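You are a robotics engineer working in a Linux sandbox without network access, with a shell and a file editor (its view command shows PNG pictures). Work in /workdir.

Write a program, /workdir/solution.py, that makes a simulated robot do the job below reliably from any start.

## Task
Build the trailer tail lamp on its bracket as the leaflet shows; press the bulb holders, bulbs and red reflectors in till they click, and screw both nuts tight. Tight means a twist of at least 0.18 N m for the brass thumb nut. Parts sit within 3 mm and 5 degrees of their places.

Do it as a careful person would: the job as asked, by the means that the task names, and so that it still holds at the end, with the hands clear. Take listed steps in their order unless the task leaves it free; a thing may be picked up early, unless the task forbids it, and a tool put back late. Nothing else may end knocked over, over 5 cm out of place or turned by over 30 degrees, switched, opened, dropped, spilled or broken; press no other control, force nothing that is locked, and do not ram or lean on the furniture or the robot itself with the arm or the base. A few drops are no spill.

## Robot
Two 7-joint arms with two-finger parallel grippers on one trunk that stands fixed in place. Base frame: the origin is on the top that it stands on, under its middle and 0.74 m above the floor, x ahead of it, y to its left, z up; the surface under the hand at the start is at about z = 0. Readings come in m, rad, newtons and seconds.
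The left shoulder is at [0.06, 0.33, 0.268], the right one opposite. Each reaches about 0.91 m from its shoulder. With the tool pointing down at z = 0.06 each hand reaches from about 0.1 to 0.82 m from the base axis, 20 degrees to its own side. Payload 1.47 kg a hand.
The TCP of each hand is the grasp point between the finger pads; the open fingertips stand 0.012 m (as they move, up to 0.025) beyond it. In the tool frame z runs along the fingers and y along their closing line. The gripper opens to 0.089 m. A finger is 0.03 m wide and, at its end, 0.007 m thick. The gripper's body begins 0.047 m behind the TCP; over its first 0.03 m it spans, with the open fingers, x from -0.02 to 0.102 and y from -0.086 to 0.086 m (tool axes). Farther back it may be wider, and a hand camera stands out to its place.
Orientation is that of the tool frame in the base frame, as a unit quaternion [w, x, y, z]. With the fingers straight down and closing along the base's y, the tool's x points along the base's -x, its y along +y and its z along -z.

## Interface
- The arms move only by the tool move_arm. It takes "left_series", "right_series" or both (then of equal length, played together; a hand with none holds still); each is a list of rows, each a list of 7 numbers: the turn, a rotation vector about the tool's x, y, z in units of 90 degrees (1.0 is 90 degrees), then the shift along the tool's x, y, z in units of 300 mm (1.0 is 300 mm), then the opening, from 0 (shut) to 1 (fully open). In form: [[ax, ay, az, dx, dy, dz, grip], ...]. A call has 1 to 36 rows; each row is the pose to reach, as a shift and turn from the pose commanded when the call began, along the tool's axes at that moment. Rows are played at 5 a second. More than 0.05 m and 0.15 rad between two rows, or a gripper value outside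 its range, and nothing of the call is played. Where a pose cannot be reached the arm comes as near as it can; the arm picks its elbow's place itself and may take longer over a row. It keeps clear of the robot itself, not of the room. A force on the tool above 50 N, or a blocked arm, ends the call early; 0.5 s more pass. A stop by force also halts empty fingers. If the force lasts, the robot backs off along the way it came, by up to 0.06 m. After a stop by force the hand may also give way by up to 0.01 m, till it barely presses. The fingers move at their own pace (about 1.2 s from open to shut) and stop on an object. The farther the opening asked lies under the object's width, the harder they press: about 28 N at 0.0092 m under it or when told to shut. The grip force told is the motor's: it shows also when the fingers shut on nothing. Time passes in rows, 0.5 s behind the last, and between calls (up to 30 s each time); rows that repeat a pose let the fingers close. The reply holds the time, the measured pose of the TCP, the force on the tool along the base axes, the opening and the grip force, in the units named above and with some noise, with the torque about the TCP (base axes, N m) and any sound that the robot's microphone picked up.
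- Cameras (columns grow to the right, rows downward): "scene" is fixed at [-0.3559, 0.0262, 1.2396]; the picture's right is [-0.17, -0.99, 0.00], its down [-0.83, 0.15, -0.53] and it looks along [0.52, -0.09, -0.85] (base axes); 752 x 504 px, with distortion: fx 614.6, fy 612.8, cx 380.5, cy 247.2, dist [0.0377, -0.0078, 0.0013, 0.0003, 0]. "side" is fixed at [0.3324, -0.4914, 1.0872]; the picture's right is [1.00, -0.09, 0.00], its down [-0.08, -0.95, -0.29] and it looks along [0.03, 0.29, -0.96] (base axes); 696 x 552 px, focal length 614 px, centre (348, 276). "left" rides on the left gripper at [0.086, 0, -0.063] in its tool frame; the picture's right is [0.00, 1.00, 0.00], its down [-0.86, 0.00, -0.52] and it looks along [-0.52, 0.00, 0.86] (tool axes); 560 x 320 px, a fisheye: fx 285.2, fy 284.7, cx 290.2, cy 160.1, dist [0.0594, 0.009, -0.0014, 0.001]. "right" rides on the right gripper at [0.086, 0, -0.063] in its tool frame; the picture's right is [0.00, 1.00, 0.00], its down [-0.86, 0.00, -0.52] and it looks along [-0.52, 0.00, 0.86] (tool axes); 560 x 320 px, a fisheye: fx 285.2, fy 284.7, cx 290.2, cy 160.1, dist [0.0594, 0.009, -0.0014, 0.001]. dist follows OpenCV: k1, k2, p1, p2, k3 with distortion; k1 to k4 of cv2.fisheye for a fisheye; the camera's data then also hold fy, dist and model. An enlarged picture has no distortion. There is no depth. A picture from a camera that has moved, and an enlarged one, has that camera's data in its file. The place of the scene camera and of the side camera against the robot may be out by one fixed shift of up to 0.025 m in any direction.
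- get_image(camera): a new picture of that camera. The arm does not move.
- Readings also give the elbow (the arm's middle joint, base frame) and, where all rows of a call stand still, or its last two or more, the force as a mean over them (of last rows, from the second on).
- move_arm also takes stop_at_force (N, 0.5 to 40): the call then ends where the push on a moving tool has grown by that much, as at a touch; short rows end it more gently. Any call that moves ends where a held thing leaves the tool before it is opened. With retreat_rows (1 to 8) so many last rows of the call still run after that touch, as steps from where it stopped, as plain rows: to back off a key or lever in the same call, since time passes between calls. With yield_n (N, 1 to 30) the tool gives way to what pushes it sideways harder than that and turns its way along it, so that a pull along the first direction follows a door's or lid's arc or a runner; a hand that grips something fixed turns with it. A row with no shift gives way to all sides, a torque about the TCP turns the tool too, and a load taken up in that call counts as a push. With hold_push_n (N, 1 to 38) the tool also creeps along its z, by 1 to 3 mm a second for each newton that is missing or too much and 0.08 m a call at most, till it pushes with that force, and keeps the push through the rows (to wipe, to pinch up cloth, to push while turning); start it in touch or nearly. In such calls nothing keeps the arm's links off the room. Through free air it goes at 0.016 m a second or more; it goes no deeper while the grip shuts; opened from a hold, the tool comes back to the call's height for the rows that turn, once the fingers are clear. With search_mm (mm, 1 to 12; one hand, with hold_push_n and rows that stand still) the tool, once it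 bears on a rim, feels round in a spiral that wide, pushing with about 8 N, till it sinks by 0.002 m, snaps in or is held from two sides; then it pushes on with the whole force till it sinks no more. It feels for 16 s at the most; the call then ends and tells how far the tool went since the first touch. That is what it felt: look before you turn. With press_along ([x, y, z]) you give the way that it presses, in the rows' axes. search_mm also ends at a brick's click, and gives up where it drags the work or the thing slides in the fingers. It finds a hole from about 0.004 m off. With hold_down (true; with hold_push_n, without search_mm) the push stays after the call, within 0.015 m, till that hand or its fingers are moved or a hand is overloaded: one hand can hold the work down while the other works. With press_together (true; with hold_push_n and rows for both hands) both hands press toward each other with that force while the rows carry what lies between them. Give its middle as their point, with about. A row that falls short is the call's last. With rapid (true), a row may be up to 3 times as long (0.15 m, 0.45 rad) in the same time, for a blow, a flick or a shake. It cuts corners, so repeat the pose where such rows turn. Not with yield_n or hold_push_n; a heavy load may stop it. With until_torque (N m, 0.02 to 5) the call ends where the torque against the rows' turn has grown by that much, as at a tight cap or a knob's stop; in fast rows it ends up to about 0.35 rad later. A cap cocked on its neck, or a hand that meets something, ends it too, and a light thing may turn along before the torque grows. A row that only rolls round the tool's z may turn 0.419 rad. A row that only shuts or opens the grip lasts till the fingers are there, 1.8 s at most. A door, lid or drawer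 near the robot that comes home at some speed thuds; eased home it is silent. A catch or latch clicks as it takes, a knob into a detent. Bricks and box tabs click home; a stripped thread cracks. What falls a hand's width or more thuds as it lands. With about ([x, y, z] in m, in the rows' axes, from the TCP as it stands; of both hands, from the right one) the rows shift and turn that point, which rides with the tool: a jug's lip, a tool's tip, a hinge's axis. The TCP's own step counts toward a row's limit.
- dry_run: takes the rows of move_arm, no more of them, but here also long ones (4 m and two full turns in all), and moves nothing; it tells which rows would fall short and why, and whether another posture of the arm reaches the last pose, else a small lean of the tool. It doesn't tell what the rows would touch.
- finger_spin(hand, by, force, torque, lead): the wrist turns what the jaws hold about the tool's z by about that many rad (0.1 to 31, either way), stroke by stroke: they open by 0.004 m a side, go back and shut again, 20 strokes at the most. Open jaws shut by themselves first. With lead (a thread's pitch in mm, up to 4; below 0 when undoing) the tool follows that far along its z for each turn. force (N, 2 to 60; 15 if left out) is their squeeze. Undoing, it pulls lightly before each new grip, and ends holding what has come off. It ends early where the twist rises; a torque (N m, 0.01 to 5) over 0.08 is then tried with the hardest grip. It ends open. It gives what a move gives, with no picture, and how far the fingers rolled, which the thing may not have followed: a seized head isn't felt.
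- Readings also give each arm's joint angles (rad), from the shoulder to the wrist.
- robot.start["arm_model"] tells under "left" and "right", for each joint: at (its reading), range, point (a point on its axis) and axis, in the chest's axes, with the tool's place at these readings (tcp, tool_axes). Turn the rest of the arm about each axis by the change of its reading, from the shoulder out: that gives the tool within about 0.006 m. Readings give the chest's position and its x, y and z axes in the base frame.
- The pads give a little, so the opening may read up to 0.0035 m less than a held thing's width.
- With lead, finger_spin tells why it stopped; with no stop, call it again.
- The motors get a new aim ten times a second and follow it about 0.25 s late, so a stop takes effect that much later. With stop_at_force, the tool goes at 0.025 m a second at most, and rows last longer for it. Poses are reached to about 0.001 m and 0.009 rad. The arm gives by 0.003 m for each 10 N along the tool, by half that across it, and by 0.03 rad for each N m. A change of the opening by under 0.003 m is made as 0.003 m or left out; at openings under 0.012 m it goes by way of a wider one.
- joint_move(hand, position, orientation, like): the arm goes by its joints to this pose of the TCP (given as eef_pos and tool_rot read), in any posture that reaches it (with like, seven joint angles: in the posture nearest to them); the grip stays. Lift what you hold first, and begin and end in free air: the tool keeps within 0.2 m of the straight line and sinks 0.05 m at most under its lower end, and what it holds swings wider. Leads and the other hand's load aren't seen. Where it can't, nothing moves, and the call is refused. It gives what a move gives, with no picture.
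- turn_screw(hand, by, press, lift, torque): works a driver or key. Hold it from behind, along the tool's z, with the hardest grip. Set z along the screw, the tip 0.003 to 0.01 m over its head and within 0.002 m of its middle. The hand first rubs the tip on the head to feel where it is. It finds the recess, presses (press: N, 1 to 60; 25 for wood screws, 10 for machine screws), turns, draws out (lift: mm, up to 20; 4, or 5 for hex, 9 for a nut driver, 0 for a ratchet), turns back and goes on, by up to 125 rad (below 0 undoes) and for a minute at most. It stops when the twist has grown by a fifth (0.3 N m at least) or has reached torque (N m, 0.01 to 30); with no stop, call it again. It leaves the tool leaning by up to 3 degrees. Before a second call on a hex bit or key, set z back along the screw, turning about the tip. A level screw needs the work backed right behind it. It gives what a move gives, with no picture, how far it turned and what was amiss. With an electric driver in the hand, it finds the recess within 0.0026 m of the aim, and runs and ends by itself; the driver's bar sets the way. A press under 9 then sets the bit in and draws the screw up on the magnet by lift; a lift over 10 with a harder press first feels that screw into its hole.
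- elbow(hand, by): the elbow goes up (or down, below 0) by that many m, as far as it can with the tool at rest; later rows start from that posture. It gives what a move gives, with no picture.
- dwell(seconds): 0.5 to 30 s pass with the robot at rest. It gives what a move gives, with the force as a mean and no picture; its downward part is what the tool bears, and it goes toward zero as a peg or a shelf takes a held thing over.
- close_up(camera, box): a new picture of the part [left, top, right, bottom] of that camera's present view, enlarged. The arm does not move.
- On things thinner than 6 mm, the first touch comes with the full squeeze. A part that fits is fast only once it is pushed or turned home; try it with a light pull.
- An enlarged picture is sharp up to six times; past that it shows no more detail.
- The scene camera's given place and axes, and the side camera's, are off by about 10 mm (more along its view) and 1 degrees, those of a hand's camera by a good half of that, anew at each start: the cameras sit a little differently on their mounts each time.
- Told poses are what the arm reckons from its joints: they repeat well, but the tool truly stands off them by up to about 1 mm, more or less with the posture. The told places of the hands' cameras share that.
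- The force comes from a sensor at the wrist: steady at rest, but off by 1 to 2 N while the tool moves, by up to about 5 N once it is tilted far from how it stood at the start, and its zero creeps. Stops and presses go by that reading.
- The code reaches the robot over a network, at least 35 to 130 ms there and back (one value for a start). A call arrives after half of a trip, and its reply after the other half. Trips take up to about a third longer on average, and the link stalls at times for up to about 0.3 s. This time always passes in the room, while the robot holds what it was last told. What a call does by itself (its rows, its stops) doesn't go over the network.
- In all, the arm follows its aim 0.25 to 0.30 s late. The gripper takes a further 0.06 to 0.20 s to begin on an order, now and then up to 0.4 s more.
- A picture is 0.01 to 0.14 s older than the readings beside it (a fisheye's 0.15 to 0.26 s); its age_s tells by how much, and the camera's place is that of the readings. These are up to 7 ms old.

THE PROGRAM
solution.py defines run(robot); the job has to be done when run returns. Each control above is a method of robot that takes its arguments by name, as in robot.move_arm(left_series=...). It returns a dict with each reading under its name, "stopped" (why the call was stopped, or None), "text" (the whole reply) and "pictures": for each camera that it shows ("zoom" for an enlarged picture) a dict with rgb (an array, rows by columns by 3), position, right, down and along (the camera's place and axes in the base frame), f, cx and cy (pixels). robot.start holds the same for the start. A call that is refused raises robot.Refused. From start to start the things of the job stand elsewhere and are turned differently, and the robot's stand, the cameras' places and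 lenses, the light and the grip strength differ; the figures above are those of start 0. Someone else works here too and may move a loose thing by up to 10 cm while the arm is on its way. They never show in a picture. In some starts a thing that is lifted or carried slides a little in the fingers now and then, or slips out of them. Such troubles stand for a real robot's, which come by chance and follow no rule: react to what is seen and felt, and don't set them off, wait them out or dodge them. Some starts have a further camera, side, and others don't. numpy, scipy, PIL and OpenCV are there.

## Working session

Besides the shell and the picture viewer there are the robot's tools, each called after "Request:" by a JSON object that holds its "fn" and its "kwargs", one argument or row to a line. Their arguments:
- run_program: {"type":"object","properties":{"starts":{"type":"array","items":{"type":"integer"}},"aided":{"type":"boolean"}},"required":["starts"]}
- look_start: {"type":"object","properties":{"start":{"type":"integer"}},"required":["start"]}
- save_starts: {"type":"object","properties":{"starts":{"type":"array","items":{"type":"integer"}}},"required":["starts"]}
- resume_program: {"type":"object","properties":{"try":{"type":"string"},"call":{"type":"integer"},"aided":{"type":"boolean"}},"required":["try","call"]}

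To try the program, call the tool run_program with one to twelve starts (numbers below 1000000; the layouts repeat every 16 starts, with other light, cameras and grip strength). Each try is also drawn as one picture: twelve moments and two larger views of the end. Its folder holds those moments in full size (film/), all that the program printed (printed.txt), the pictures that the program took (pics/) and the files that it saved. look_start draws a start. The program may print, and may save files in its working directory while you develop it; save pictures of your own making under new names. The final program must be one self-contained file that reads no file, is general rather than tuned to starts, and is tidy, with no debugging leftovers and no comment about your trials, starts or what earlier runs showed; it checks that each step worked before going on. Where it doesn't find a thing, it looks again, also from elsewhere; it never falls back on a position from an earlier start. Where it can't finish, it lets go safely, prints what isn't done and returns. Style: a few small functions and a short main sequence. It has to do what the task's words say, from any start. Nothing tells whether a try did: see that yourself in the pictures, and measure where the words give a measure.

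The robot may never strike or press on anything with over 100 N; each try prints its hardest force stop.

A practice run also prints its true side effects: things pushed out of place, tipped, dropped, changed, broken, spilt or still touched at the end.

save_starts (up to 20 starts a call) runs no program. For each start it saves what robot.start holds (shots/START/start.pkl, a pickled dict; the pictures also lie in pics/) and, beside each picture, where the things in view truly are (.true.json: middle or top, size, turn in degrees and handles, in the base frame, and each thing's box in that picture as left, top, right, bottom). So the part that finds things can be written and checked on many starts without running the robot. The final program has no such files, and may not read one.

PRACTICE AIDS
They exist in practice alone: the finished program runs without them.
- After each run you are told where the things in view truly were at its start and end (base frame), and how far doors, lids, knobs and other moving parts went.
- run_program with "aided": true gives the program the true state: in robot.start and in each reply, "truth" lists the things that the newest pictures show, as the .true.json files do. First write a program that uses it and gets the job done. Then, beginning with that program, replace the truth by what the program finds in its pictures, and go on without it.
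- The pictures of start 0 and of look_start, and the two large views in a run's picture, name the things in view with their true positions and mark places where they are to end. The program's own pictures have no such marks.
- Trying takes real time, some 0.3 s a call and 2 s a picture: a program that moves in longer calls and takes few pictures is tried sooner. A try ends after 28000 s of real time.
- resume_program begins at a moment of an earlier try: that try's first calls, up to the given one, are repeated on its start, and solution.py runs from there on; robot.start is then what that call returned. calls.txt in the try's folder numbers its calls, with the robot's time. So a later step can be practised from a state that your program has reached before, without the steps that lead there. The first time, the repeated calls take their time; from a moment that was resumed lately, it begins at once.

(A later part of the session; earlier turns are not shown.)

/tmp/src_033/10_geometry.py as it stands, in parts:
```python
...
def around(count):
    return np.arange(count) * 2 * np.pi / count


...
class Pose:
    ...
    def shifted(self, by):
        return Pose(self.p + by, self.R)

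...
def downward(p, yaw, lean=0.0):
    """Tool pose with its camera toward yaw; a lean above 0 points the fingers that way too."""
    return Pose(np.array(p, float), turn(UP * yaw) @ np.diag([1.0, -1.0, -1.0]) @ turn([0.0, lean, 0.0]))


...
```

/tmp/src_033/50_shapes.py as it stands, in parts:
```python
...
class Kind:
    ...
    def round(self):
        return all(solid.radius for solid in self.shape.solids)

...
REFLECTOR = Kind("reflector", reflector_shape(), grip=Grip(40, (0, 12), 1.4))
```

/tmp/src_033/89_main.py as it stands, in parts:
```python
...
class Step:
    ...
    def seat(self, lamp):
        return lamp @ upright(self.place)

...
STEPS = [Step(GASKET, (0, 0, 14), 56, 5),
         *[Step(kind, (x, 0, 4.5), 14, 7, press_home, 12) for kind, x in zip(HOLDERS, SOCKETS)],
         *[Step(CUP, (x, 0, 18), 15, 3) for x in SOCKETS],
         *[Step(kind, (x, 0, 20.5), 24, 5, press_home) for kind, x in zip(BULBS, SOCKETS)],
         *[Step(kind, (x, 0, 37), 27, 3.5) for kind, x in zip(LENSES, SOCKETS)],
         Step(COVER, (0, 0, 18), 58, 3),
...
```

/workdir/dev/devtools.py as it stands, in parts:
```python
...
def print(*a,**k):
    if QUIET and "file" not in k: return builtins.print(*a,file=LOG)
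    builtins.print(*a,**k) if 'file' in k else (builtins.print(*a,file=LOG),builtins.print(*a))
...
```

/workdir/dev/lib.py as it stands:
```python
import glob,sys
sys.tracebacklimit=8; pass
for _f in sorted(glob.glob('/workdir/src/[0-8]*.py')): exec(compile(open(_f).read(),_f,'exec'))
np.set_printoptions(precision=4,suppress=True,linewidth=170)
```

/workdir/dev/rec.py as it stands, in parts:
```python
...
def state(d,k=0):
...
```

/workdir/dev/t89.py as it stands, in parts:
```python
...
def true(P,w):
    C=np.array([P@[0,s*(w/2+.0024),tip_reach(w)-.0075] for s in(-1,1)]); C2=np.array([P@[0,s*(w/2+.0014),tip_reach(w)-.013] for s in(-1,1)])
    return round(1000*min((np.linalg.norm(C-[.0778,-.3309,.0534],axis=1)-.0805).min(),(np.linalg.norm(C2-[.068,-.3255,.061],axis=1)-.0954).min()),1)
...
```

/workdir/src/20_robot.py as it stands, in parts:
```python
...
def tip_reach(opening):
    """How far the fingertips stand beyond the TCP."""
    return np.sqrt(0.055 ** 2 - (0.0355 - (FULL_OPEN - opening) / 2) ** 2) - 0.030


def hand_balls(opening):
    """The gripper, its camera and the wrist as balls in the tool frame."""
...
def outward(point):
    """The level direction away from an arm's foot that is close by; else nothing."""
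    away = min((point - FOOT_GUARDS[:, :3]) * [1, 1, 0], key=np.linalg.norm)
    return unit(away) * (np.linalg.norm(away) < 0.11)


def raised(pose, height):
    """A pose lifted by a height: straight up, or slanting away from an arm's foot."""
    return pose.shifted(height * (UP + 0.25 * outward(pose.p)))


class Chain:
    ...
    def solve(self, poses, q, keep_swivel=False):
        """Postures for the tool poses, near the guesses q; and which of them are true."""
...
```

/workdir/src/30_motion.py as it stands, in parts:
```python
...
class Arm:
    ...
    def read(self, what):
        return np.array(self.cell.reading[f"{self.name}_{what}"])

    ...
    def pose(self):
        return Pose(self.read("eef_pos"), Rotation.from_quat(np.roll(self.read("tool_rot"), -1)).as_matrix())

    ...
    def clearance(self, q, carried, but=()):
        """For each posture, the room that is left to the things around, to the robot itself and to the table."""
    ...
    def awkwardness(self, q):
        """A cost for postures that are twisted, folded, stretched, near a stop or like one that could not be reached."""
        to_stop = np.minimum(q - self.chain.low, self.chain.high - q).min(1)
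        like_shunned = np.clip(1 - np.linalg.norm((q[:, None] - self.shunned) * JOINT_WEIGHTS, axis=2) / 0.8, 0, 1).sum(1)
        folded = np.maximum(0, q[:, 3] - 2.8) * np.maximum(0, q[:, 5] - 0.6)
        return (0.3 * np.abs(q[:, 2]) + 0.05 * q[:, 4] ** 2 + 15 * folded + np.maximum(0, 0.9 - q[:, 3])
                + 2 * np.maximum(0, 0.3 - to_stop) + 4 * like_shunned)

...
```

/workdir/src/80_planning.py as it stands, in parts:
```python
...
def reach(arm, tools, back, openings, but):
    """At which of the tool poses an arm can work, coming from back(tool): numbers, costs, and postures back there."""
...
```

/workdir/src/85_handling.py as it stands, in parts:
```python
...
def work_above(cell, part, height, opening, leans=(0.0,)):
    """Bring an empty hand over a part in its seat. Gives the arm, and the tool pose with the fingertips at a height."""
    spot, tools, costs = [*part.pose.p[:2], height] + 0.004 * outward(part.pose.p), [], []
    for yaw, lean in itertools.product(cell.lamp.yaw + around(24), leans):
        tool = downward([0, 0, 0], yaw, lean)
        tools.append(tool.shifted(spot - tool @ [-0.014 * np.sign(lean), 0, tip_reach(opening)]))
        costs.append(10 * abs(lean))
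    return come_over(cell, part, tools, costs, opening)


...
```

```bash
cd /workdir; cat src/50_shapes.py; cat dev/rec.py
```

```text
# ---------------------------------------------------------------- what the things look like (sizes in mm)

MM = 0.001


def ring(radius, z, x=0.0, y=0.0, sides=48):
    return (level(np.linspace(0, 2 * np.pi, sides + 1)) * radius + [x, y, z]) * MM


def oblong(xs, ys, z):
    return np.array([[xs[i], ys[j], z] for i, j in ((0, 0), (1, 0), (1, 1), (0, 1), (0, 0))]) * MM


def dots(line, step):
    """Evenly spaced points on a line of straight legs, each with the line's direction: (n, 6)."""
    legs = np.diff(line, axis=0)
    ends = np.cumsum(np.linalg.norm(legs, axis=1))
    count = max(int(ends[-1] / step), min(len(legs) * 3, 14))
    at = (np.arange(count) + 0.5) * ends[-1] / count
    k = np.searchsorted(ends, at)
    return np.c_[line[k + 1] - unit(legs[k]) * (ends[k] - at)[:, None], unit(legs[k])]


class Shape:
    """A thing in its own frame, put together from turned bodies, boxes, holes, lines and spots of colour."""

    def __init__(self, step):
        self.step, self.bodies, self.solids, self.holes, self.paints = step * MM, [], [], [], {}
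        self.marks, self.skin = np.zeros((0, 6)), np.zeros((0, 3))

    def lines(self, *lines):
        self.marks = np.vstack([self.marks] + [dots(line, self.step) for line in lines])
        return self

    def turned(self, *profile, x=0.0, y=0.0, outline=1.0):
        """A convex body round an upright axis, from pairs of radius and height. Its outline shows up to some steepness of sight."""
        self.bodies.append((np.vstack([ring(r, z, x, y)[1:] for r, z in profile]), outline))
        self.skin = np.vstack([self.skin] + [ring(r, z, x, y, 8)[1:] for r, z in (profile[0], max(profile), profile[-1])])
        self.solids += [post(np.array([x, y, z0]) * MM, min(r0, r1) * MM, (z1 - z0) * MM) for (r0, z0), (r1, z1) in zip(profile, profile[1:])]
        return self

    def box(self, xs, ys, zs, edges=True, frame=upright([0, 0, 0])):
        rims = [frame @ oblong(xs, ys, z) for z in zs]
        self.solids.append(block(frame, *np.array([xs, ys, zs]) * MM))
        self.skin = np.vstack([self.skin] + [np.r_[rim[1:], dots(rim, 0.025)[:, :3]] for rim in rims])
        return self.lines(*rims[zs[1] - zs[0] < 5:]) if edges else self

    def hole(self, radius, top, bottom, x=0.0, y=0.0, narrows_to=None):
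        self.holes.append((np.array([x, y, top]) * MM, radius * MM, dots(ring(narrows_to or radius, bottom, x, y), self.step)))
        return self.lines(ring(radius, top, x, y))

    def painted(self, colour, *spots, side="top"):
        self.paints.setdefault(side, {})[colour] = np.vstack(spots)
        return self

    def edges(self, eye):
        """The edges that show from an eye point: points on them and their directions."""
        found = [self.marks]
        for cloud, steepest in self.bodies:
            sight = unit(cloud.mean(0) - eye)
            if abs(sight[2]) < steepest:
                flat = (cloud - eye) @ np.linalg.svd(sight[None])[2][1:].T / ((cloud - eye) @ sight)[:, None]
                hull = cv2.convexHull(np.float32(flat), returnPoints=False)[:, 0]
                found.append(dots(cloud[np.r_[hull, hull[0]]], self.step))
        exits = [f[:, :3] for f in found]
        for middle, radius, far_rim in self.holes:
            mouth = eye + (far_rim[:, :3] - eye) * ((middle[2] - eye[2]) / (far_rim[:, 2:3] - eye[2]))
            inside = (np.linalg.norm(mouth - middle, axis=1) < radius - 0.0005) & (eye[2] > middle[2])
            found.append(far_rim[inside])
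            exits.append(mouth[inside])
        found, exits = np.vstack(found), np.vstack(exits)
        end_on = np.abs((unit(found[:, :3] - eye) * found[:, 3:]).sum(1)) > 0.85
        found = found[~np.any([end_on] + [solid.hides(eye, exits, -0.0001) for solid in self.solids], 0)]
        return found[:, :3], found[:, 3:]

    def spots(self, eye):
        """Its spots by colour, less those that a body of its main colour hides from an eye point."""
        side = "flank" if "flank" in self.paints and abs(unit(eye)[2]) < 0.6 else "top" if eye[2] > 0 else "bottom"
        (colour, main), *others = self.paints.get(side, self.paints["top"]).items()
        bodies = [solid for solid in self.solids if solid.distance(main).min() < -0.001]
        shown = {name: spots[sum(body.hides(eye, spots) for body in bodies) + np.zeros(len(spots)) == 0] for name, spots in others}
        return {colour: main, **{name: spots for name, spots in shown.items() if len(spots)}}

    @cached_property
    def middle(self):
        return (self.skin.min(0) + self.skin.max(0)) / 2

    def blocks(self, pose):
        return [Block(pose @ solid.pose, solid.half, solid.radius) for solid in self.solids]

    def balls(self, pose):
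        return np.c_[pose @ self.skin, np.full(len(self.skin), 0.002)]


SOCKETS, STUDS, PEG_LINE, PLATE_TOP = (-62, 0, 62), (-120, 120), -66, 4


def bracket_shape():
    shape = Shape(5).box((-160, 160), (-93.3, 47), (0, PLATE_TOP)).box((-140, 140), (-30, 30), (PLATE_TOP, 14))
    for x in SOCKETS:
        shape.hole(9.5, 14, PLATE_TOP, x).lines(oblong((x - 20, x + 20), (-52, -40), PLATE_TOP))
    for x in STUDS:
        shape.turned((4, 14), (4, 69), (3, 70), x=x).lines(ring(3, 70, x))
        shape.turned((8, PLATE_TOP), (8, 10), (7, 11), x=x, y=PEG_LINE)
    shape.painted("dark", *[oblong((-x, x), (-18, 18), 14)[1:] for x in (31, 100)])
    shape.painted("pale", oblong((-95, 95), (-84, 39), PLATE_TOP)[1:], oblong((-150, 150), (-84, 0), PLATE_TOP)[1:])
    return shape.painted("orange", ring(2, PLATE_TOP, -62, -46, 2)).painted("red", ring(2, PLATE_TOP, 0, -46, 2))


def strip_shape(colour, height, window, stud_hole):
    shape = Shape(5).box((-140, 140), (-30, 30), (0, height))
    for x, radius in [(x, window) for x in SOCKETS] + [(x, stud_hole) for x in STUDS]:
        shape.hole(radius, height, 0, x)
    return shape.painted(colour, *[oblong((-x, x), (-20, 20), height)[1:] for x in (31, 93, 130)])


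def holder_shape(colour):
    shape = Shape(2).turned((8, 0), (8, 11.3)).turned((12, 11.3), (12, 27.5), (11.5, 28)).hole(7.8, 28, 16.2)
    return shape.painted(colour, ring(9.8, 27, sides=8), ring(9, 18, sides=4))


def cup_shape():
    shape = Shape(3).turned((25.5, 0), (25.5, 26), outline=0.6).lines(ring(25.6, 26)).hole(23.2, 26, 2.8, narrows_to=12.4)
    shape.lines(ring(25, 0), ring(12.4, 0)).painted("busy", ring(12, 13, sides=6), side="flank")
    return shape.painted("busy", ring(23, 26, sides=8))


def lens_shape(colour):
    shape = Shape(3.5).turned((21, 0), (21, 7)).lines(ring(19.3, 0)).turned((25.5, 7), (25.5, 8.6))
    shape.turned((21.7, 8.6), (21.7, 26.3), (18.4, 32.8), (12.4, 37), (4, 38))
    shape.painted(colour, ring(22.5 if colour == "white" else 16, 4, sides=12), side="bottom")
    return shape.painted(colour, ring(17, 26, sides=8), ring(8, 30, sides=3))


def bulb_shape(colour):
    shape = Shape(2).turned((6.5, 0), (7.2, 1.5), (7.2, 17), outline=0.0)
    shape.turned((9.4, 17), (9.4, 37.7), (8.6, 40), (5.6, 42.3), (2, 43))
    shape.lines(ring(6.9, 1), *[ring(9.5, z) for z in (17, 22, 24.7, 29, 31.7)])
    shape.painted(colour, *[np.array([[-6, y, z] for y in (-4, 0, 4)]) * MM for z in (19.5, 35, 38)])
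    return shape.painted("plain", ring(3, 7, sides=4))


def washer_shape():
    return Shape(2).turned((11, 0), (11, 3)).hole(4.4, 3, 0).painted("white", ring(7.8, 3, sides=10))


def nut_shape():
    shape = Shape(2).turned((8, 0), (8, 5)).turned((12.8, 5), (12.8, 18)).lines(ring(4.2, 0), ring(12.8, 5), ring(12.8, 18))
    return shape.hole(4.2, 18, 0).painted("brass", ring(9.5, 15, sides=10))


def reflector_shape():
    shape = Shape(3).turned((20, 0), (20, 12), (17, 13.6), (4, 14.2)).lines(ring(20, 9.8), ring(8.3, 0))
    shape.painted("red", ring(5.5, 0, sides=4), side="bottom").painted("plain", ring(14, 0, sides=8), side="bottom")
    return shape.painted("red", ring(14, 13.6, sides=8), ring(6, 14, sides=3))


def rack_shape():
    shape = Shape(4).box((-50, 50), (-20, 70), (0, 6)).box((-50, 50), (30, 66), (6, 18))
    for x in (-35, 0, 35):
        shape.lines(ring(8.5, 18, x, 48))
    for x in (-25, 25):
        shape.turned((5.5, 6), (5.5, 17), x=x, outline=0.0)
    return shape.painted("wood", oblong((-43, 43), (-13, 20), 6)[1:], oblong((-18, 18), (37, 60), 18)[1:], oblong((0, 0), (-12, 12), 6)[1:3])


def rest_shape():
    shape = Shape(4).box((-83, 83), (-9, 9), (0, 4)).box((-94, -83), (-22, 22), (0, 12)).box((83, 94), (-22, 22), (0, 12))
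    return shape.painted("wood", oblong((-60, 60), (-3, 3), 4)[1:], oblong((-88, 88), (-15, 15), 10)[1:], np.zeros((1, 3)))


def leaflet_shape():
    sheet = Pose(UP * 0.003, turn([np.pi / 3, 0, 0]))
    shape = Shape(8).box((-212, 212), (0, 301), (-2, 0), frame=sheet).box((-212, 212), (0, 160), (0, 3), edges=False)
    shape.lines(*[sheet @ oblong((-x, x), (95, y), 0) for x, y in ((203, 183), (101.5, 271))], sheet @ oblong((0, 101.5), (7, 95), 0))
    shape.painted("dark", sheet @ (np.array([[52, 140, 0], [52, 55, 0], [150, 61, 0], [-152, 225, 0], [-150, 50, 0]]) * MM))
    return shape.painted("pale", *[sheet @ oblong((-x, x), (14, y), 0)[1:] for x, y in ((195, 110), (95, 195), (10, 103))])


def tape_shape():
    return Shape(5).turned((55, 0), (55, 48)).lines(ring(55, 48), ring(39, 48)).painted("red", ring(47, 48, sides=12))


def can_shape():
    return Shape(5).turned((53, 0), (53, 125)).lines(ring(53, 125)).painted("busy", ring(48, 125, sides=12))


class Grip:
    """How wide a part is along a frame's y, between which heights, and how low the fingers may reach: at its seat, and ever."""

    def __init__(self, width, band, lowest=0, ever=-1000, frame=upright([0, 0, 0])):
        self.width, self.band, self.lowest, self.ever, self.frame = width * MM, np.array(band) * MM, lowest * MM, ever * MM, frame


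def by_its_ends(length):
    return Grip(length, (-6, 6), frame=Pose(UP * length / 2 * MM, turn([np.pi / 2, 0, 0])))


@dataclass(eq=False)
class Kind:
    """A sort of thing: its shape, the turns that make it look different, how it is gripped and how it is laid out."""
    name: str
    shape: Shape
    yaws: tuple = (0.0,)
    grip: Grip = None
    spare_grip: Grip = None
    stance: Pose = field(default_factory=lambda: upright([0, 0, 0]))
    tilts: tuple = (np.pi / 2,)  # at which it can lie

    @property
    def round(self):
        return all(solid.radius for solid in self.shape.solids)

    @property
    def flat(self):
        width, _, height = np.ptp(self.shape.skin, axis=0)
        return height < 0.2 * width

    def leans(self, pose):
        return self.flat and not self.round and pose.tilt > 0.12

    def alike(self, pose, count):
        """The poses in which it would look the same and have the same side down; so many for a round thing."""
        return [pose.spun(a) for a in around(1 if lies(pose) or self.leans(pose) else count if self.round else 2)]

    def turned(self, pose, by):
        """A pose turned about the thing's middle, in its own axes."""
        return pose @ Pose(self.shape.middle, turn(by)) @ Pose(-self.shape.middle)

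    def resting(self, tilt):
        """Its pose on the bench when it is tipped over by an angle."""
        pose = Pose(np.zeros(3), turn([0, tilt, 0]))
        return pose.shifted(-(pose @ self.shape.middle) * [1, 1, 0] - UP * (pose @ self.shape.skin)[:, 2].min())


LAMP_COLOURS = ("orange", "red", "white")
LYING = Pose(np.array([-21.5, 0, 9.5]) * MM, turn([0, np.pi / 2, 0]))
BRACKET = Kind("bracket", bracket_shape(), around(120))
LEAFLET = Kind("leaflet", leaflet_shape(), around(90))
RACK = Kind("rack", rack_shape(), around(48))
REST = Kind("gasket's rest", rest_shape(), around(72)[:36])
TAPE = Kind("tape", tape_shape())
CAN = Kind("can", can_shape())
GASKET = Kind("gasket", strip_shape("blue", 4, 13, 5), around(120)[:60], Grip(60, (0, 4), -3), stance=upright([0, 0, 0.012]))
COVER = Kind("cover", strip_shape("dark", 34, 23, 5), around(120)[:60], Grip(60, (0, 34), 12))
HOLDERS = [Kind(f"{c} holder", holder_shape(c), grip=Grip(24, (10, 28), 16), spare_grip=by_its_ends(28)) for c in LAMP_COLOURS]
BULBS = [Kind(f"{c} bulb", bulb_shape(c), around(24), Grip(19, (17, 38), 26.5), by_its_ends(43), LYING) for c in LAMP_COLOURS]
LENSES = [Kind(f"{c} lens", lens_shape(c), grip=Grip(43, (10, 28), 12, 11), spare_grip=Grip(51, (6, 9.5)), tilts=(1.86, 2.25, 2.8)) for c in LAMP_COLOURS]
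CUP = Kind("cup", cup_shape(), grip=Grip(51, (0, 26), 10))
WASHER = Kind("washer", washer_shape(), grip=Grip(22, (0, 3), -2.5), stance=upright([0, 0, 0.018]))
NUT = Kind("nut", nut_shape(), grip=Grip(26, (5, 18), 6), spare_grip=by_its_ends(18))
REFLECTOR = Kind("reflector", reflector_shape(), grip=Grip(40, (0, 12), 1.4))


exec(open('data.py').read()); import re
def records(d):
    f=open(d+'/rec.pkl','rb'); out=[]
    while 1:
        try: out.append(pickle.load(f))
        except EOFError: return out
def state(d,k=0):
    s=int(d.split('start')[-1]); S=pickle.load(open(f'/workdir/runs/{d}/state{k:02d}.pkl','rb')); c=Cell(Mock(s%16,globals())); c.lamp=Pose(*S['lamp'])
    c.parts=[Part(BRACKET)]+[Part(kind) for kind in [LEAFLET,REST,*FURNITURE,*SMALL_PARTS,WASHER,WASHER]]
    for p,(P,*r) in zip(c.parts,S['parts']): p.pose=P and Pose(*P); p.last_seen,p.handled,p.fast,p.fitted=r
    c.keep_out={"wall": block(c.lamp, (-2, 2), (0.39, 1), (0, 2))}
    for a,(e,rest,resting,asked,aim) in zip(c.arms,S['arms']): a.camera_error=Pose(*e); a.rest,a.resting=rest,True; c.robot.setq(a.name,rest)
    c.reading=dict(c.robot.r)
    for a in c.arms: a.aim=a.pose
    return c
```

```bash
cd /workdir/dev; cat data.py | head -60; cat t94.py; ls
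```

```text
"""offline access to saved views"""
import pickle,glob,os,types
from PIL import Image
from util import tile
exec(open('/workdir/dev/lib.py').read())
from mock import Mock
def load_view(c,base,calibrated=False):
    d=pickle.load(open(base+'.pkl','rb')); v=View.__new__(View); v.arm=c.arms[d['arm']=='right']
    v.rgb=np.array(Image.open(base+".png").convert("RGB")); v.f,v.centre,v.balls,v.point=d['f'],d['centre'],d['balls'],d['point']
    v.told,v.tool,v.name,v.d=Pose(*d['told']),Pose(*d['tool']),os.path.basename(base),d
    if calibrated: v.arm.camera_error=Pose(*d['error'])
    v.develop(); return v
def load_run(d):
    s=int(d.split('start')[-1].strip('/')); c=Cell(Mock(s%16,globals())); c.dir=d
    c.views=[load_view(c,f[:-4]) for f in sorted(glob.glob(d+'/v0*.pkl'))]
    if os.path.exists(d+'/truth.pkl'): c.truth=pickle.load(open(d+'/truth.pkl','rb'))
    if os.path.exists(d+'/cal.pkl'):
        k=pickle.load(open(d+'/cal.pkl','rb')); c.lamp=Pose(*k['lamp'])
        for a in c.arms: a.camera_error=Pose(*k[a.name])
    return c
def overlay(v,items,crop=None,size=None,label=None):
    """items: (shape,pose[,colour]); crop: (point, half size in m)"""
    im=v.rgb.astype(np.uint8).copy(); o=np.zeros(2); k=1.
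    if crop is not None:
        h=crop[1]*v.f/np.linalg.norm(crop[0]-v.camera.p); o=v.pixels(np.array(crop[0]))-h; k=size/2/h
        im=cv2.warpAffine(im,np.array([[k,0,-o[0]*k],[0,k,-o[1]*k]]),(size,size),flags=cv2.INTER_CUBIC)
    for it in items:
        sh,pose=it[:2]; P=pose@sh.edges(pose.inverse()@v.camera.p)[0]; P=P[v.sees(P)]
        for u in (v.pixels(P)-o)*k: cv2.circle(im,(int(round(u[0]*16)),int(round(u[1]*16))),13,it[2] if len(it)>2 else (0,255,0),-1,cv2.LINE_AA,4)
    cv2.putText(im,v.name if label is None else label,(2,11),0,.38,(255,0,255),1); return im
RUNS=sorted(glob.glob('/workdir/runs/01[56]_start*'))
def plan(v,F,xs,ys,res,grid=.02,z=0):
    X,Y=np.meshgrid(np.arange(*xs,res),np.arange(ys[1],ys[0],-res)); im=sample(v.rgb,v.pixels(F@np.stack([X,Y,X*0+z],-1))).astype(np.uint8); ov=im.copy()
    for x in np.arange(np.ceil(xs[0]/grid),xs[1]/grid)*grid:
        k=int(round((x-xs[0])/res)); cv2.line(ov,(k,0),(k,9999),(0,255,0),1); cv2.putText(im,'%d'%round(x*1000),(k+1,10),0,.33,(255,0,255),1)
    for y in np.arange(np.ceil(ys[0]/grid),ys[1]/grid)*grid:
        k=int(round((ys[1]-y)/res)); cv2.line(ov,(0,k),(9999,k),(0,255,0),1); cv2.putText(im,'%d'%round(y*1000),(1,k-1),0,.33,(255,0,255),1)
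    return cv2.addWeighted(im,.75,ov,.25,0)
exec(open('t89.py').read().split('for d in')[0])
c=state('033_start118',19); R=c.arms[1]; st=STEPS[19]; part=[p for p in c.parts if p.kind is REFLECTOR and not p.fitted][0]
targets=REFLECTOR.alike(st.seat(c.lamp).shifted(UP*st.play),48); hand=hand_balls(.049); hand[hand[:,3]>.01,3]+=.003
for way in takings(c,part,targets[0],upright([0,0,-REFLECTOR.grip.lowest]),.62,0):
    if way.arm is R and way.opening>.05 and .3<slant(targets[0]@way.hold):
        tools=[t@way.hold for t in targets]; k,cost,q=reach(R,tools,lambda t:raised(t,.055),(.049,),[part])
        for i,x,qq in sorted(zip(k,cost,q),key=lambda a:a[1])[:4:2]:
            Q,_=R.chain.solve([raised(tools[i],.055*s) for s in(0,.1,.4,1)],[qq]*4); print('tx %.4f'%(way.hold@[0,0,tip_reach(.04)])[0],round(tools[i].yaw,2),round(x,2),(R.clearance(Q,hand,[part])[:,:2].T*1000).round(1).tolist(),R.awkwardness(Q).round(2))
ba.py
base0.py
bound.pkl
data.py
devtools.py
drop.py
dry_samples.pkl
e1.py
e10.py
e11.py
e12.py
e13.py
e14.py
e15.py
e16.py
e17.py
e18.py
e19.py
e2.py
e20.py
e3.py
e4.py
e5.py
e6.py
e7.py
e8.py
e9.py
ed.py
ed1.py
ed2.py
ed3.py
ep.py
eps.py
exp_common.py
lg.sh
lg2.sh
lib.py
log.sh
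mk.sh
mock.py
p1.py
p2.py
p3.py
p4.py
p5.py
rec.py
s035.pkl
sheet.py
t1.py
t10.py
t11.py
t12.py
t13.py
t14.py
t15.py
t16.py
t17.py
t2.py
t20.py
t21.py
t22.py
t23.py
t24.py
t25.py
t26.py
t27.py
t28.py
t29.py
t3.py
t30.py
t31.py
t32.py
t33.py
t34.py
t35.py
t36.py
t37.py
t38.py
t39.py
t4.py
t40.py
t41.py
t42.py
t43.py
t44.py
t45.py
t46.py
t47.py
t48.py
t49.py
t5.py
t50.py
t51.py
t52.py
t53.py
t54.py
t55.py
t56.py
t57.py
t58.py
t59.py
t6.py
t60.py
t61.py
t62.py
t63.py
t64.py
t65.py
t66.py
t67.py
t68.py
t69.py
t7.py
t70.py
t71.py
t72.py
t73.py
t74.py
t75.py
t76.py
t77.py
t78.py
t8.py
t80.py
t81.py
t82.py
t83.py
t84.py
t85.py
t86.py
t87.py
t88.py
t89.py
t9.py
t90.py
t91.py
t92.py
t93.py
t94.py
t95.py
t96.py
tune.py
util.py
```

```bash
cd /workdir/dev; export OMP_NUM_THREADS=1 OPENBLAS_NUM_THREADS=1; cat > t97.py <<'EOF'
exec(open('t89.py').read().split('for d in')[0])
c=state('033_start118',19); R=c.arms[1]; st=STEPS[19]; part=[p for p in c.parts if p.kind is REFLECTOR and not p.fitted][0]
part.pose=st.seat(c.lamp); print(part.pose.p, c.lamp.p, c.lamp.yaw, outward(part.pose.p))
rows=[]
for opening in (.016,.008,0.0):
  for shift in (.004,.007):
    spot=[*part.pose.p[:2],part.pose.p[2]+.0142]+shift*outward(part.pose.p); tools=[];meta=[]
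    for yaw,lean in itertools.product(c.lamp.yaw+around(48),np.arange(-8,1)*.1):
        tool=downward([0,0,0],yaw,lean); tools.append(tool.shifted(spot-tool@[-.014*np.sign(lean),0,tip_reach(opening)])); meta.append((lean,(yaw+np.pi)%(2*np.pi)-np.pi))
    k,cost,q=reach(R,tools,lambda t:raised(t,.05),(opening,),[part])
    hand=hand_balls(opening); hand[hand[:,3]>.01,3]+=.003
    print('opening',opening,'shift',shift,len(k))
    seen=set()
    for i,x,qq in sorted(zip(k,cost,q),key=lambda a:a[1]+10*abs(meta[a[0]][0])):
        key=round(meta[i][0],1)
        if key in seen: continue
        seen.add(key)
        Q,_=R.chain.solve([raised(tools[i],.05*s) for s in(0,.1,.4,1)],[qq]*4)
        print('  lean %.1f yaw %.2f cost %.2f'%(*meta[i],x),(R.clearance(Q,hand,[part])[:,:2].T*1000).round(1).tolist(),R.awkwardness(Q).max().round(2),[true(p,opening) for p in (tools[i],raised(tools[i],.01))],qq.round(1))
EOF
timeout 550 python3 -u t97.py
```

```text
[ 0.1547 -0.3696  0.004 ] [ 0.2206 -0.2495  0.    ] -1.570041907917292 [ 0.8888 -0.4582 -0.    ]
opening 0.016 shift 0.004 13
  lean -0.5 yaw -0.52 cost 4.42 [[0.8, 5.8, 10.9, 22.2], [2.8, 2.8, 5.1, 13.8]] 0.8 [np.float64(2.9), np.float64(3.4)] [ 0.8  0.5 -1.5  2.6 -2.7 -1.1  2.5]
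  lean -0.4 yaw -0.52 cost 6.78 [[5.8, 9.9, 12.4, 22.4], [2.0, 1.9, 3.6, 12.1]] 1.25 [np.float64(1.4), np.float64(1.7)] [ 1.1  0.2 -1.6  2.7 -2.9 -0.9  2.9]
  lean -0.8 yaw -1.57 cost 3.35 [[2.6, 5.1, 6.5, 19.1], [2.5, 3.5, 8.2, 18.3]] 0.78 [np.float64(0.4), np.float64(0.9)] [-2.3  1.1  1.4  2.6  2.7 -1.1 -1.8]
  lean -0.7 yaw -1.44 cost 5.46 [[1.2, 4.0, 5.8, 19.1], [1.5, 2.4, 6.7, 16.1]] 0.81 [np.float64(-0.1), np.float64(0.4)] [-2.2  0.9  1.4  2.6  2.7 -1.  -2. ]
opening 0.016 shift 0.007 26
  lean -0.4 yaw -0.52 cost 2.19 [[5.0, 8.4, 9.7, 20.8], [4.9, 4.8, 6.6, 15.1]] 1.19 [np.float64(4.3), np.float64(4.7)] [ 1.   0.2 -1.6  2.7 -2.9 -0.9  2.9]
  lean -0.5 yaw -0.52 cost 1.45 [[0.8, 5.0, 8.3, 20.6], [5.6, 5.7, 8.0, 16.7]] 0.8 [np.float64(5.8), np.float64(6.3)] [ 0.8  0.5 -1.5  2.6 -2.7 -1.1  2.5]
  lean -0.8 yaw -1.57 cost 1.54 [[1.1, 3.9, 3.9, 18.0], [5.5, 6.5, 11.2, 21.2]] 0.78 [np.float64(3.3), np.float64(3.8)] [-2.3  1.1  1.4  2.6  2.7 -1.1 -1.8]
opening 0.008 shift 0.004 25
  lean -0.8 yaw -1.44 cost 1.28 [[1.9, 5.3, 9.5, 21.1], [6.3, 7.2, 11.2, 20.7]] 0.77 [np.float64(4.1), np.float64(4.7)] [-2.2  1.1  1.4  2.5  2.6 -1.2 -1.9]
  lean -0.5 yaw -0.52 cost 5.00 [[0.6, 5.6, 12.7, 23.5], [2.5, 2.5, 4.8, 13.6]] 0.8 [np.float64(2.8), np.float64(3.3)] [ 0.8  0.5 -1.5  2.6 -2.7 -1.1  2.5]
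  lean -0.4 yaw -0.52 cost 7.49 [[5.7, 9.4, 14.3, 23.7], [1.7, 1.6, 3.4, 12.0]] 1.24 [np.float64(1.3), np.float64(1.6)] [ 1.1  0.2 -1.6  2.7 -2.9 -0.9  2.9]
opening 0.008 shift 0.007 34
  lean -0.4 yaw -0.52 cost 2.41 [[4.9, 8.8, 11.7, 22.0], [4.6, 4.5, 6.4, 14.9]] 1.18 [np.float64(4.2), np.float64(4.6)] [ 1.   0.2 -1.6  2.7 -2.9 -0.9  2.9]
  lean -0.5 yaw -0.52 cost 1.47 [[0.6, 5.6, 10.2, 21.8], [5.4, 5.4, 7.8, 16.6]] 0.8 [np.float64(5.7), np.float64(6.2)] [ 0.8  0.5 -1.5  2.6 -2.7 -1.1  2.5]
  lean -0.7 yaw -1.44 cost 1.69 [[0.6, 2.7, 7.1, 19.7], [7.4, 8.6, 13.2, 22.5]] 0.8 [np.float64(6.0), np.float64(6.6)] [-2.2  0.9  1.4  2.6  2.7 -1.  -2. ]
  lean -0.8 yaw -1.57 cost 1.29 [[4.1, 6.4, 7.8, 19.7], [4.8, 5.9, 11.0, 24.6]] 0.78 [np.float64(6.7), np.float64(7.3)] [-2.3  1.1  1.4  2.6  2.7 -1.1 -1.8]
opening 0.0 shift 0.004 20
  lean -0.5 yaw 0.13 cost 2.03 [[1.1, 5.5, 15.3, 25.8], [3.8, 4.6, 7.1, 15.8]] 0.79 [np.float64(3.3), np.float64(3.7)] [-1.4  0.5  1.5  2.7  2.6 -1.1 -2.7]
  lean -0.8 yaw -1.44 cost 1.27 [[0.6, 4.2, 11.8, 23.5], [8.9, 9.9, 14.6, 24.1]] 0.77 [np.float64(7.3), np.float64(7.9)] [-2.2  1.1  1.4  2.5  2.6 -1.2 -1.8]
  lean -0.4 yaw -0.52 cost 7.65 [[5.3, 9.6, 16.3, 25.0], [1.7, 1.5, 3.3, 12.0]] 1.23 [np.float64(1.4), np.float64(1.7)] [ 1.1  0.2 -1.6  2.7 -2.9 -0.9  2.9]
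opening 0.0 shift 0.007 25
  lean -0.5 yaw 0.13 cost 1.21 [[1.4, 5.9, 13.2, 24.0], [6.8, 7.5, 10.0, 18.8]] 0.78 [np.float64(6.2), np.float64(6.7)] [-1.4  0.5  1.5  2.7  2.6 -1.1 -2.7]
  lean -0.4 yaw -0.13 cost 2.22 [[7.6, 11.5, 15.8, 24.2], [4.7, 4.8, 6.7, 15.3]] 1.23 [np.float64(4.3), np.float64(4.7)] [-1.8  0.2  1.6  2.7  2.9 -0.9 -2.9]
  lean -0.8 yaw -1.44 cost 1.06 [[1.2, 4.8, 10.8, 21.8], [11.3, 12.3, 17.0, 27.1]] 0.77 [np.float64(10.2), np.float64(10.9)] [-2.2  1.1  1.4  2.5  2.6 -1.2 -1.8]
```

```bash
cd /workdir; sed -i 's/+ 0.004 \* outward(part.pose.p), \[\], \[\]/+ 0.007 * outward(part.pose.p), [], []/' src/85_handling.py; grep -n "outward(part" src/85_handling.py; cat dev/e18.py; cd dev; ./mk.sh dev/e18.py; tail -5 ../solution.py
```

```text
142:    spot, tools, costs = [*part.pose.p[:2], height] + 0.007 * outward(part.pose.p), [], []
_trace('push_clear',lambda r,*a:'pushed')
    try: r=_call3(self,control,**a); text=r['text']; return r
    finally:
        if control not in('dwell','close_up'): pickle.dump(dict(n=self.n,control=control,hand=a.get('hand') or ('left' if 'left_series' in a else 'right'),args={k:v for k,v in a.items() if not k.endswith('series')},before=before,after=J(),text=text),REC); REC.flush()
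Cell.call=_recorded
_trace('push_clear',lambda r,*a:'pushed')
```

Request:
{"fn": "run_program", "kwargs": {
  "starts": [129,134,141,128]
}}

```text
start 129: the program ran to its end; ended at 3067 s after 1307 calls; force stops 0; side effects: none; picture: runs/037_start129/film.png
truly, at the start (base frame, m): blue lamp gasket middle [0.202, -0.024, 0.014], turned 4.0 degrees; black lamp cover middle [0.22, -0.475, 0.017], turned 0.0 degrees; chrome reflector cup middle [0.328, -0.393, 0.013], turned 112.0 degrees; orange lamp lens middle [0.197, -0.566, 0.019], turned -3.0 degrees; chrome reflector cup middle [0.058, -0.668, 0.013], turned -103.0 degrees; red lamp lens middle [-0.039, -0.39, 0.019], turned 48.0 degrees; chrome reflector cup middle [0.401, -0.653, 0.013], turned -56.0 degrees; white lamp lens middle [0.234, -0.692, 0.019], turned -89.0 degrees; nylon washer middle [0.094, 0.118, 0.02], turned -94.0 degrees; nylon washer middle [0.091, 0.068, 0.02], turned -94.0 degrees; orange bulb holder middle [-0.044, -0.188, 0.014], turned 79.0 degrees; orange lamp bulb middle [0.215, 0.114, 0.01], turned -80.0 degrees; red bulb holder middle [0.363, 0.118, 0.014], turned -74.0 degrees; red lamp bulb middle [0.153, -0.155, 0.013], turned -139.0 degrees; white bulb holder middle [0.327, -0.182, 0.014], turned 162.0 degrees; white lamp bulb middle [-0.077, 0.066, 0.009], turned 175.0 degrees
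truly, at the end (base frame, m): blue lamp gasket middle [0.22, -0.251, 0.016], turned 90.0 degrees; black lamp cover middle [0.22, -0.25, 0.035], turned 90.0 degrees; chrome reflector cup middle [0.22, -0.187, 0.031], turned -41.0 degrees; orange lamp lens middle [0.22, -0.187, 0.057], turned -116.0 degrees; red lamp lens middle [0.221, -0.251, 0.057], turned -42.0 degrees; chrome reflector cup middle [0.22, -0.25, 0.031], turned 131.0 degrees; white lamp lens middle [0.221, -0.313, 0.057], turned 136.0 degrees; nylon washer middle [0.22, -0.371, 0.053], turned 8.0 degrees; nylon washer middle [0.22, -0.131, 0.053], turned -95.0 degrees; orange bulb holder middle [0.22, -0.188, 0.018], turned -40.0 degrees; orange lamp bulb middle [0.22, -0.187, 0.042], turned 132.0 degrees; red bulb holder middle [0.22, -0.25, 0.018], turned 143.0 degrees; red lamp bulb middle [0.22, -0.25, 0.042], turned -150.0 degrees; white bulb holder middle [0.22, -0.312, 0.018], turned -10.0 degrees; white lamp bulb middle [0.22, -0.312, 0.042], turned 107.0 degrees; brass thumb nut middle [0.22, -0.37, 0.064], turned 159.0 degrees
no arm can take the gasket from where it seems to lie; trying again
no arm can take the gasket from where it seems to lie; trying again
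no arm can take the gasket from where it seems to lie; trying again
no arm can take the gasket from where it seems to lie; trying again
no arm can take the gasket from where it seems to lie; trying again
no arm can take the gasket from where it seems to lie; trying again
no arm can take the gasket from where it seems to lie; trying again
no arm can take the gasket from where it seems to lie; trying again
the right arm finds no way; trying again
the right arm cannot get there; trying again
the right arm cannot get there; trying again
the right arm cannot get there; trying again
the right arm cannot get there; trying again
the right arm cannot get there; trying again
no arm can take the reflector from where it seems to lie; trying again
the reflector does not show where it was last seen; trying again
The lamp is built.

start 134: the program ran to its end; ended at 3313 s after 1436 calls; force stops 0; side effects: tl eye1 on the floor; picture: runs/037_start134/film.png
truly, at the start (base frame, m): blue lamp gasket middle [0.238, -0.023, 0.014], turned 1.0 degrees; black lamp cover middle [0.117, -0.449, 0.017], turned 2.0 degrees; chrome reflector cup middle [0.299, -0.198, 0.013], turned -103.0 degrees; orange lamp lens middle [0.31, -0.399, 0.019], turned 67.0 degrees; chrome reflector cup middle [0.067, -0.667, 0.013], turned 67.0 degrees; red lamp lens middle [-0.013, -0.228, 0.019], turned -156.0 degrees; chrome reflector cup middle [0.302, -0.649, 0.013], turned 15.0 degrees; white lamp lens middle [0.082, -0.576, 0.019], turned -90.0 degrees; nylon washer middle [0.111, 0.105, 0.02], turned -94.0 degrees; nylon washer middle [0.108, 0.056, 0.02], turned -94.0 degrees; orange bulb holder middle [0.233, 0.082, 0.014], turned 115.0 degrees; orange lamp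 bulb middle [0.098, -0.109, 0.01], turned 113.0 degrees; red bulb holder middle [0.4, 0.142, 0.014], turned 7.0 degrees; red lamp bulb middle [-0.015, -0.131, 0.009], turned 157.0 degrees; white bulb holder middle [0.054, -0.111, 0.014], turned -13.0 degrees; white lamp bulb middle [0.16, -0.267, 0.013], turned 27.0 degrees
truly, at the end (base frame, m): blue lamp gasket middle [0.22, -0.249, 0.016], turned -90.0 degrees; black lamp cover middle [0.22, -0.251, 0.035], turned -90.0 degrees; chrome reflector cup middle [0.219, -0.188, 0.031], turned 65.0 degrees; orange lamp lens middle [0.219, -0.188, 0.057], turned -49.0 degrees; chrome reflector cup middle [0.219, -0.312, 0.031], turned -34.0 degrees; red lamp lens middle [0.219, -0.25, 0.057], turned -136.0 degrees; chrome reflector cup middle [0.219, -0.25, 0.031], turned -146.0 degrees; white lamp lens middle [0.219, -0.313, 0.057], turned -76.0 degrees; nylon washer middle [0.22, -0.369, 0.053], turned 9.0 degrees; nylon washer middle [0.22, -0.13, 0.053], turned -71.0 degrees; orange bulb holder middle [0.22, -0.188, 0.018], turned 101.0 degrees; orange lamp bulb middle [0.22, -0.188, 0.042], turned -50.0 degrees; red bulb holder middle [0.22, -0.25, 0.018], turned -129.0 degrees; red lamp bulb middle [0.22, -0.25, 0.042], turned -53.0 degrees; white bulb holder middle [0.22, -0.312, 0.018], turned -175.0 degrees; white lamp bulb middle [0.22, -0.312, 0.042], turned -45.0 degrees
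the fingers did not close on the cup; trying again
the cup does not show where it was last seen; trying again
the cup does not show where it was last seen; trying again
the cup does not show where it was last seen; trying again
the right arm cannot get there; trying again
the reflector slipped out of the fingers; trying again
no arm can take the reflector from where it seems to lie; trying again
the reflector does not show where it was last seen; trying again
the right arm finds no way; trying again
the reflector does not show where it was last seen; trying again
the fingers did not close on the reflector; trying again
no arm can take the reflector from where it seems to lie; trying again
WATCHDOG

start 141: the program ran to its end; ended at 1667 s after 769 calls; force stops 1, the hardest at 50 N; side effects: none; picture: runs/037_start141/film.png
truly, at the start (base frame, m): blue lamp gasket middle [0.287, 0.433, 0.014], turned 1.0 degrees; black lamp cover middle [0.477, 0.127, 0.017], turned 85.0 degrees; chrome reflector cup middle [0.63, -0.143, 0.013], turned 127.0 degrees; orange lamp lens middle [0.491, -0.267, 0.019], turned -143.0 degrees; chrome reflector cup middle [0.466, -0.13, 0.013], turned 150.0 degrees; red lamp lens middle [0.184, 0.123, 0.019], turned 163.0 degrees; chrome reflector cup middle [0.226, -0.33, 0.013], turned 84.0 degrees; white lamp lens middle [0.106, -0.063, 0.019], turned 67.0 degrees; nylon washer middle [0.331, 0.594, 0.02], turned -104.0 degrees; nylon washer middle [0.32, 0.546, 0.02], turned -104.0 degrees; orange bulb holder middle [0.451, 0.657, 0.014], turned -55.0 degrees; orange lamp bulb middle [0.509, 0.599, 0.009], turned 69.0 degrees; red bulb holder middle [0.209, 0.209, 0.014], turned 153.0 degrees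; red lamp bulb middle [0.304, 0.288, 0.013], turned 51.0 degrees; white bulb holder middle [0.606, 0.52, 0.014], turned -142.0 degrees; white lamp bulb middle [0.252, 0.34, 0.009], turned -118.0 degrees
truly, at the end (base frame, m): blue lamp gasket middle [0.37, 0.2, 0.016], turned -90.0 degrees; black lamp cover middle [0.37, 0.2, 0.035], turned 90.0 degrees; chrome reflector cup middle [0.37, 0.2, 0.031], turned 172.0 degrees; orange lamp lens middle [0.37, 0.262, 0.057], turned -90.0 degrees; chrome reflector cup middle [0.37, 0.262, 0.031], turned -172.0 degrees; red lamp lens middle [0.371, 0.2, 0.057], turned 148.0 degrees; chrome reflector cup middle [0.37, 0.138, 0.031], turned -103.0 degrees; white lamp lens middle [0.371, 0.139, 0.057], turned 165.0 degrees; nylon washer middle [0.369, 0.08, 0.053], turned 178.0 degrees; nylon washer middle [0.37, 0.32, 0.053], turned -146.0 degrees; orange bulb holder middle [0.37, 0.262, 0.018], turned -107.0 degrees; orange lamp bulb middle [0.37, 0.262, 0.042], turned 174.0 degrees; red bulb holder middle [0.37, 0.2, 0.018], turned 137.0 degrees; red lamp bulb middle [0.37, 0.2, 0.042], turned 29.0 degrees; white bulb holder middle [0.37, 0.138, 0.018], turned 165.0 degrees; white lamp bulb middle [0.37, 0.138, 0.042], turned 37.0 degrees
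the white lens does not show where it was last seen; trying again
The lamp is built.

start 128: the program ran to its end; ended at 1632 s after 783 calls; force stops 0; side effects: none; picture: runs/037_start128/film.png
truly, at the start (base frame, m): blue lamp gasket middle [0.244, -0.003, 0.014], turned 45.0 degrees; black lamp cover middle [0.494, -0.444, 0.017], turned 46.0 degrees; chrome reflector cup middle [0.558, -0.513, 0.013], turned 77.0 degrees; orange lamp lens middle [0.296, -0.3, 0.019], turned -13.0 degrees; chrome reflector cup middle [0.709, -0.322, 0.013], turned 171.0 degrees; red lamp lens middle [0.617, -0.46, 0.019], turned 41.0 degrees; chrome reflector cup middle [0.58, -0.246, 0.013], turned 93.0 degrees; white lamp lens middle [0.718, -0.504, 0.019], turned -156.0 degrees; nylon washer middle [0.14, 0.082, 0.02], turned -41.0 degrees; nylon washer middle [0.178, 0.049, 0.02], turned -41.0 degrees; orange bulb holder middle [0.061, -0.223, 0.014], turned 153.0 degrees; orange lamp bulb middle [0.178, -0.163, 0.009], turned -148.0 degrees; red bulb holder middle [0.448, -0.063, 0.014], turned -76.0 degrees; red lamp bulb middle [0.207, -0.327, 0.009], turned -140.0 degrees; white bulb holder middle [-0.03, 0.078, 0.014], turned -9.0 degrees; white lamp bulb middle [0.255, -0.208, 0.01], turned 18.0 degrees
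truly, at the end (base frame, m): blue lamp gasket middle [0.403, -0.163, 0.016], turned -45.0 degrees; black lamp cover middle [0.404, -0.162, 0.035], turned 135.0 degrees; chrome reflector cup middle [0.447, -0.206, 0.031], turned 114.0 degrees; orange lamp lens middle [0.36, -0.118, 0.057], turned 2.0 degrees; chrome reflector cup middle [0.403, -0.162, 0.031], turned -167.0 degrees; red lamp lens middle [0.404, -0.162, 0.057], turned 73.0 degrees; chrome reflector cup middle [0.36, -0.118, 0.031], turned 116.0 degrees; white lamp lens middle [0.448, -0.207, 0.057], turned -125.0 degrees; nylon washer middle [0.488, -0.247, 0.053], turned -103.0 degrees; nylon washer middle [0.319, -0.078, 0.053], turned -71.0 degrees; orange bulb holder middle [0.359, -0.119, 0.018], turned 149.0 degrees; orange lamp bulb middle [0.359, -0.119, 0.042], turned 84.0 degrees; red bulb holder middle [0.403, -0.163, 0.018], turned -84.0 degrees; red lamp bulb middle [0.403, -0.163, 0.042], turned 77.0 degrees; white bulb holder middle [0.447, -0.206, 0.018], turned -105.0 degrees; white lamp bulb middle [0.447, -0.206, 0.042], turned -46.0 degrees
The lamp is built.
```

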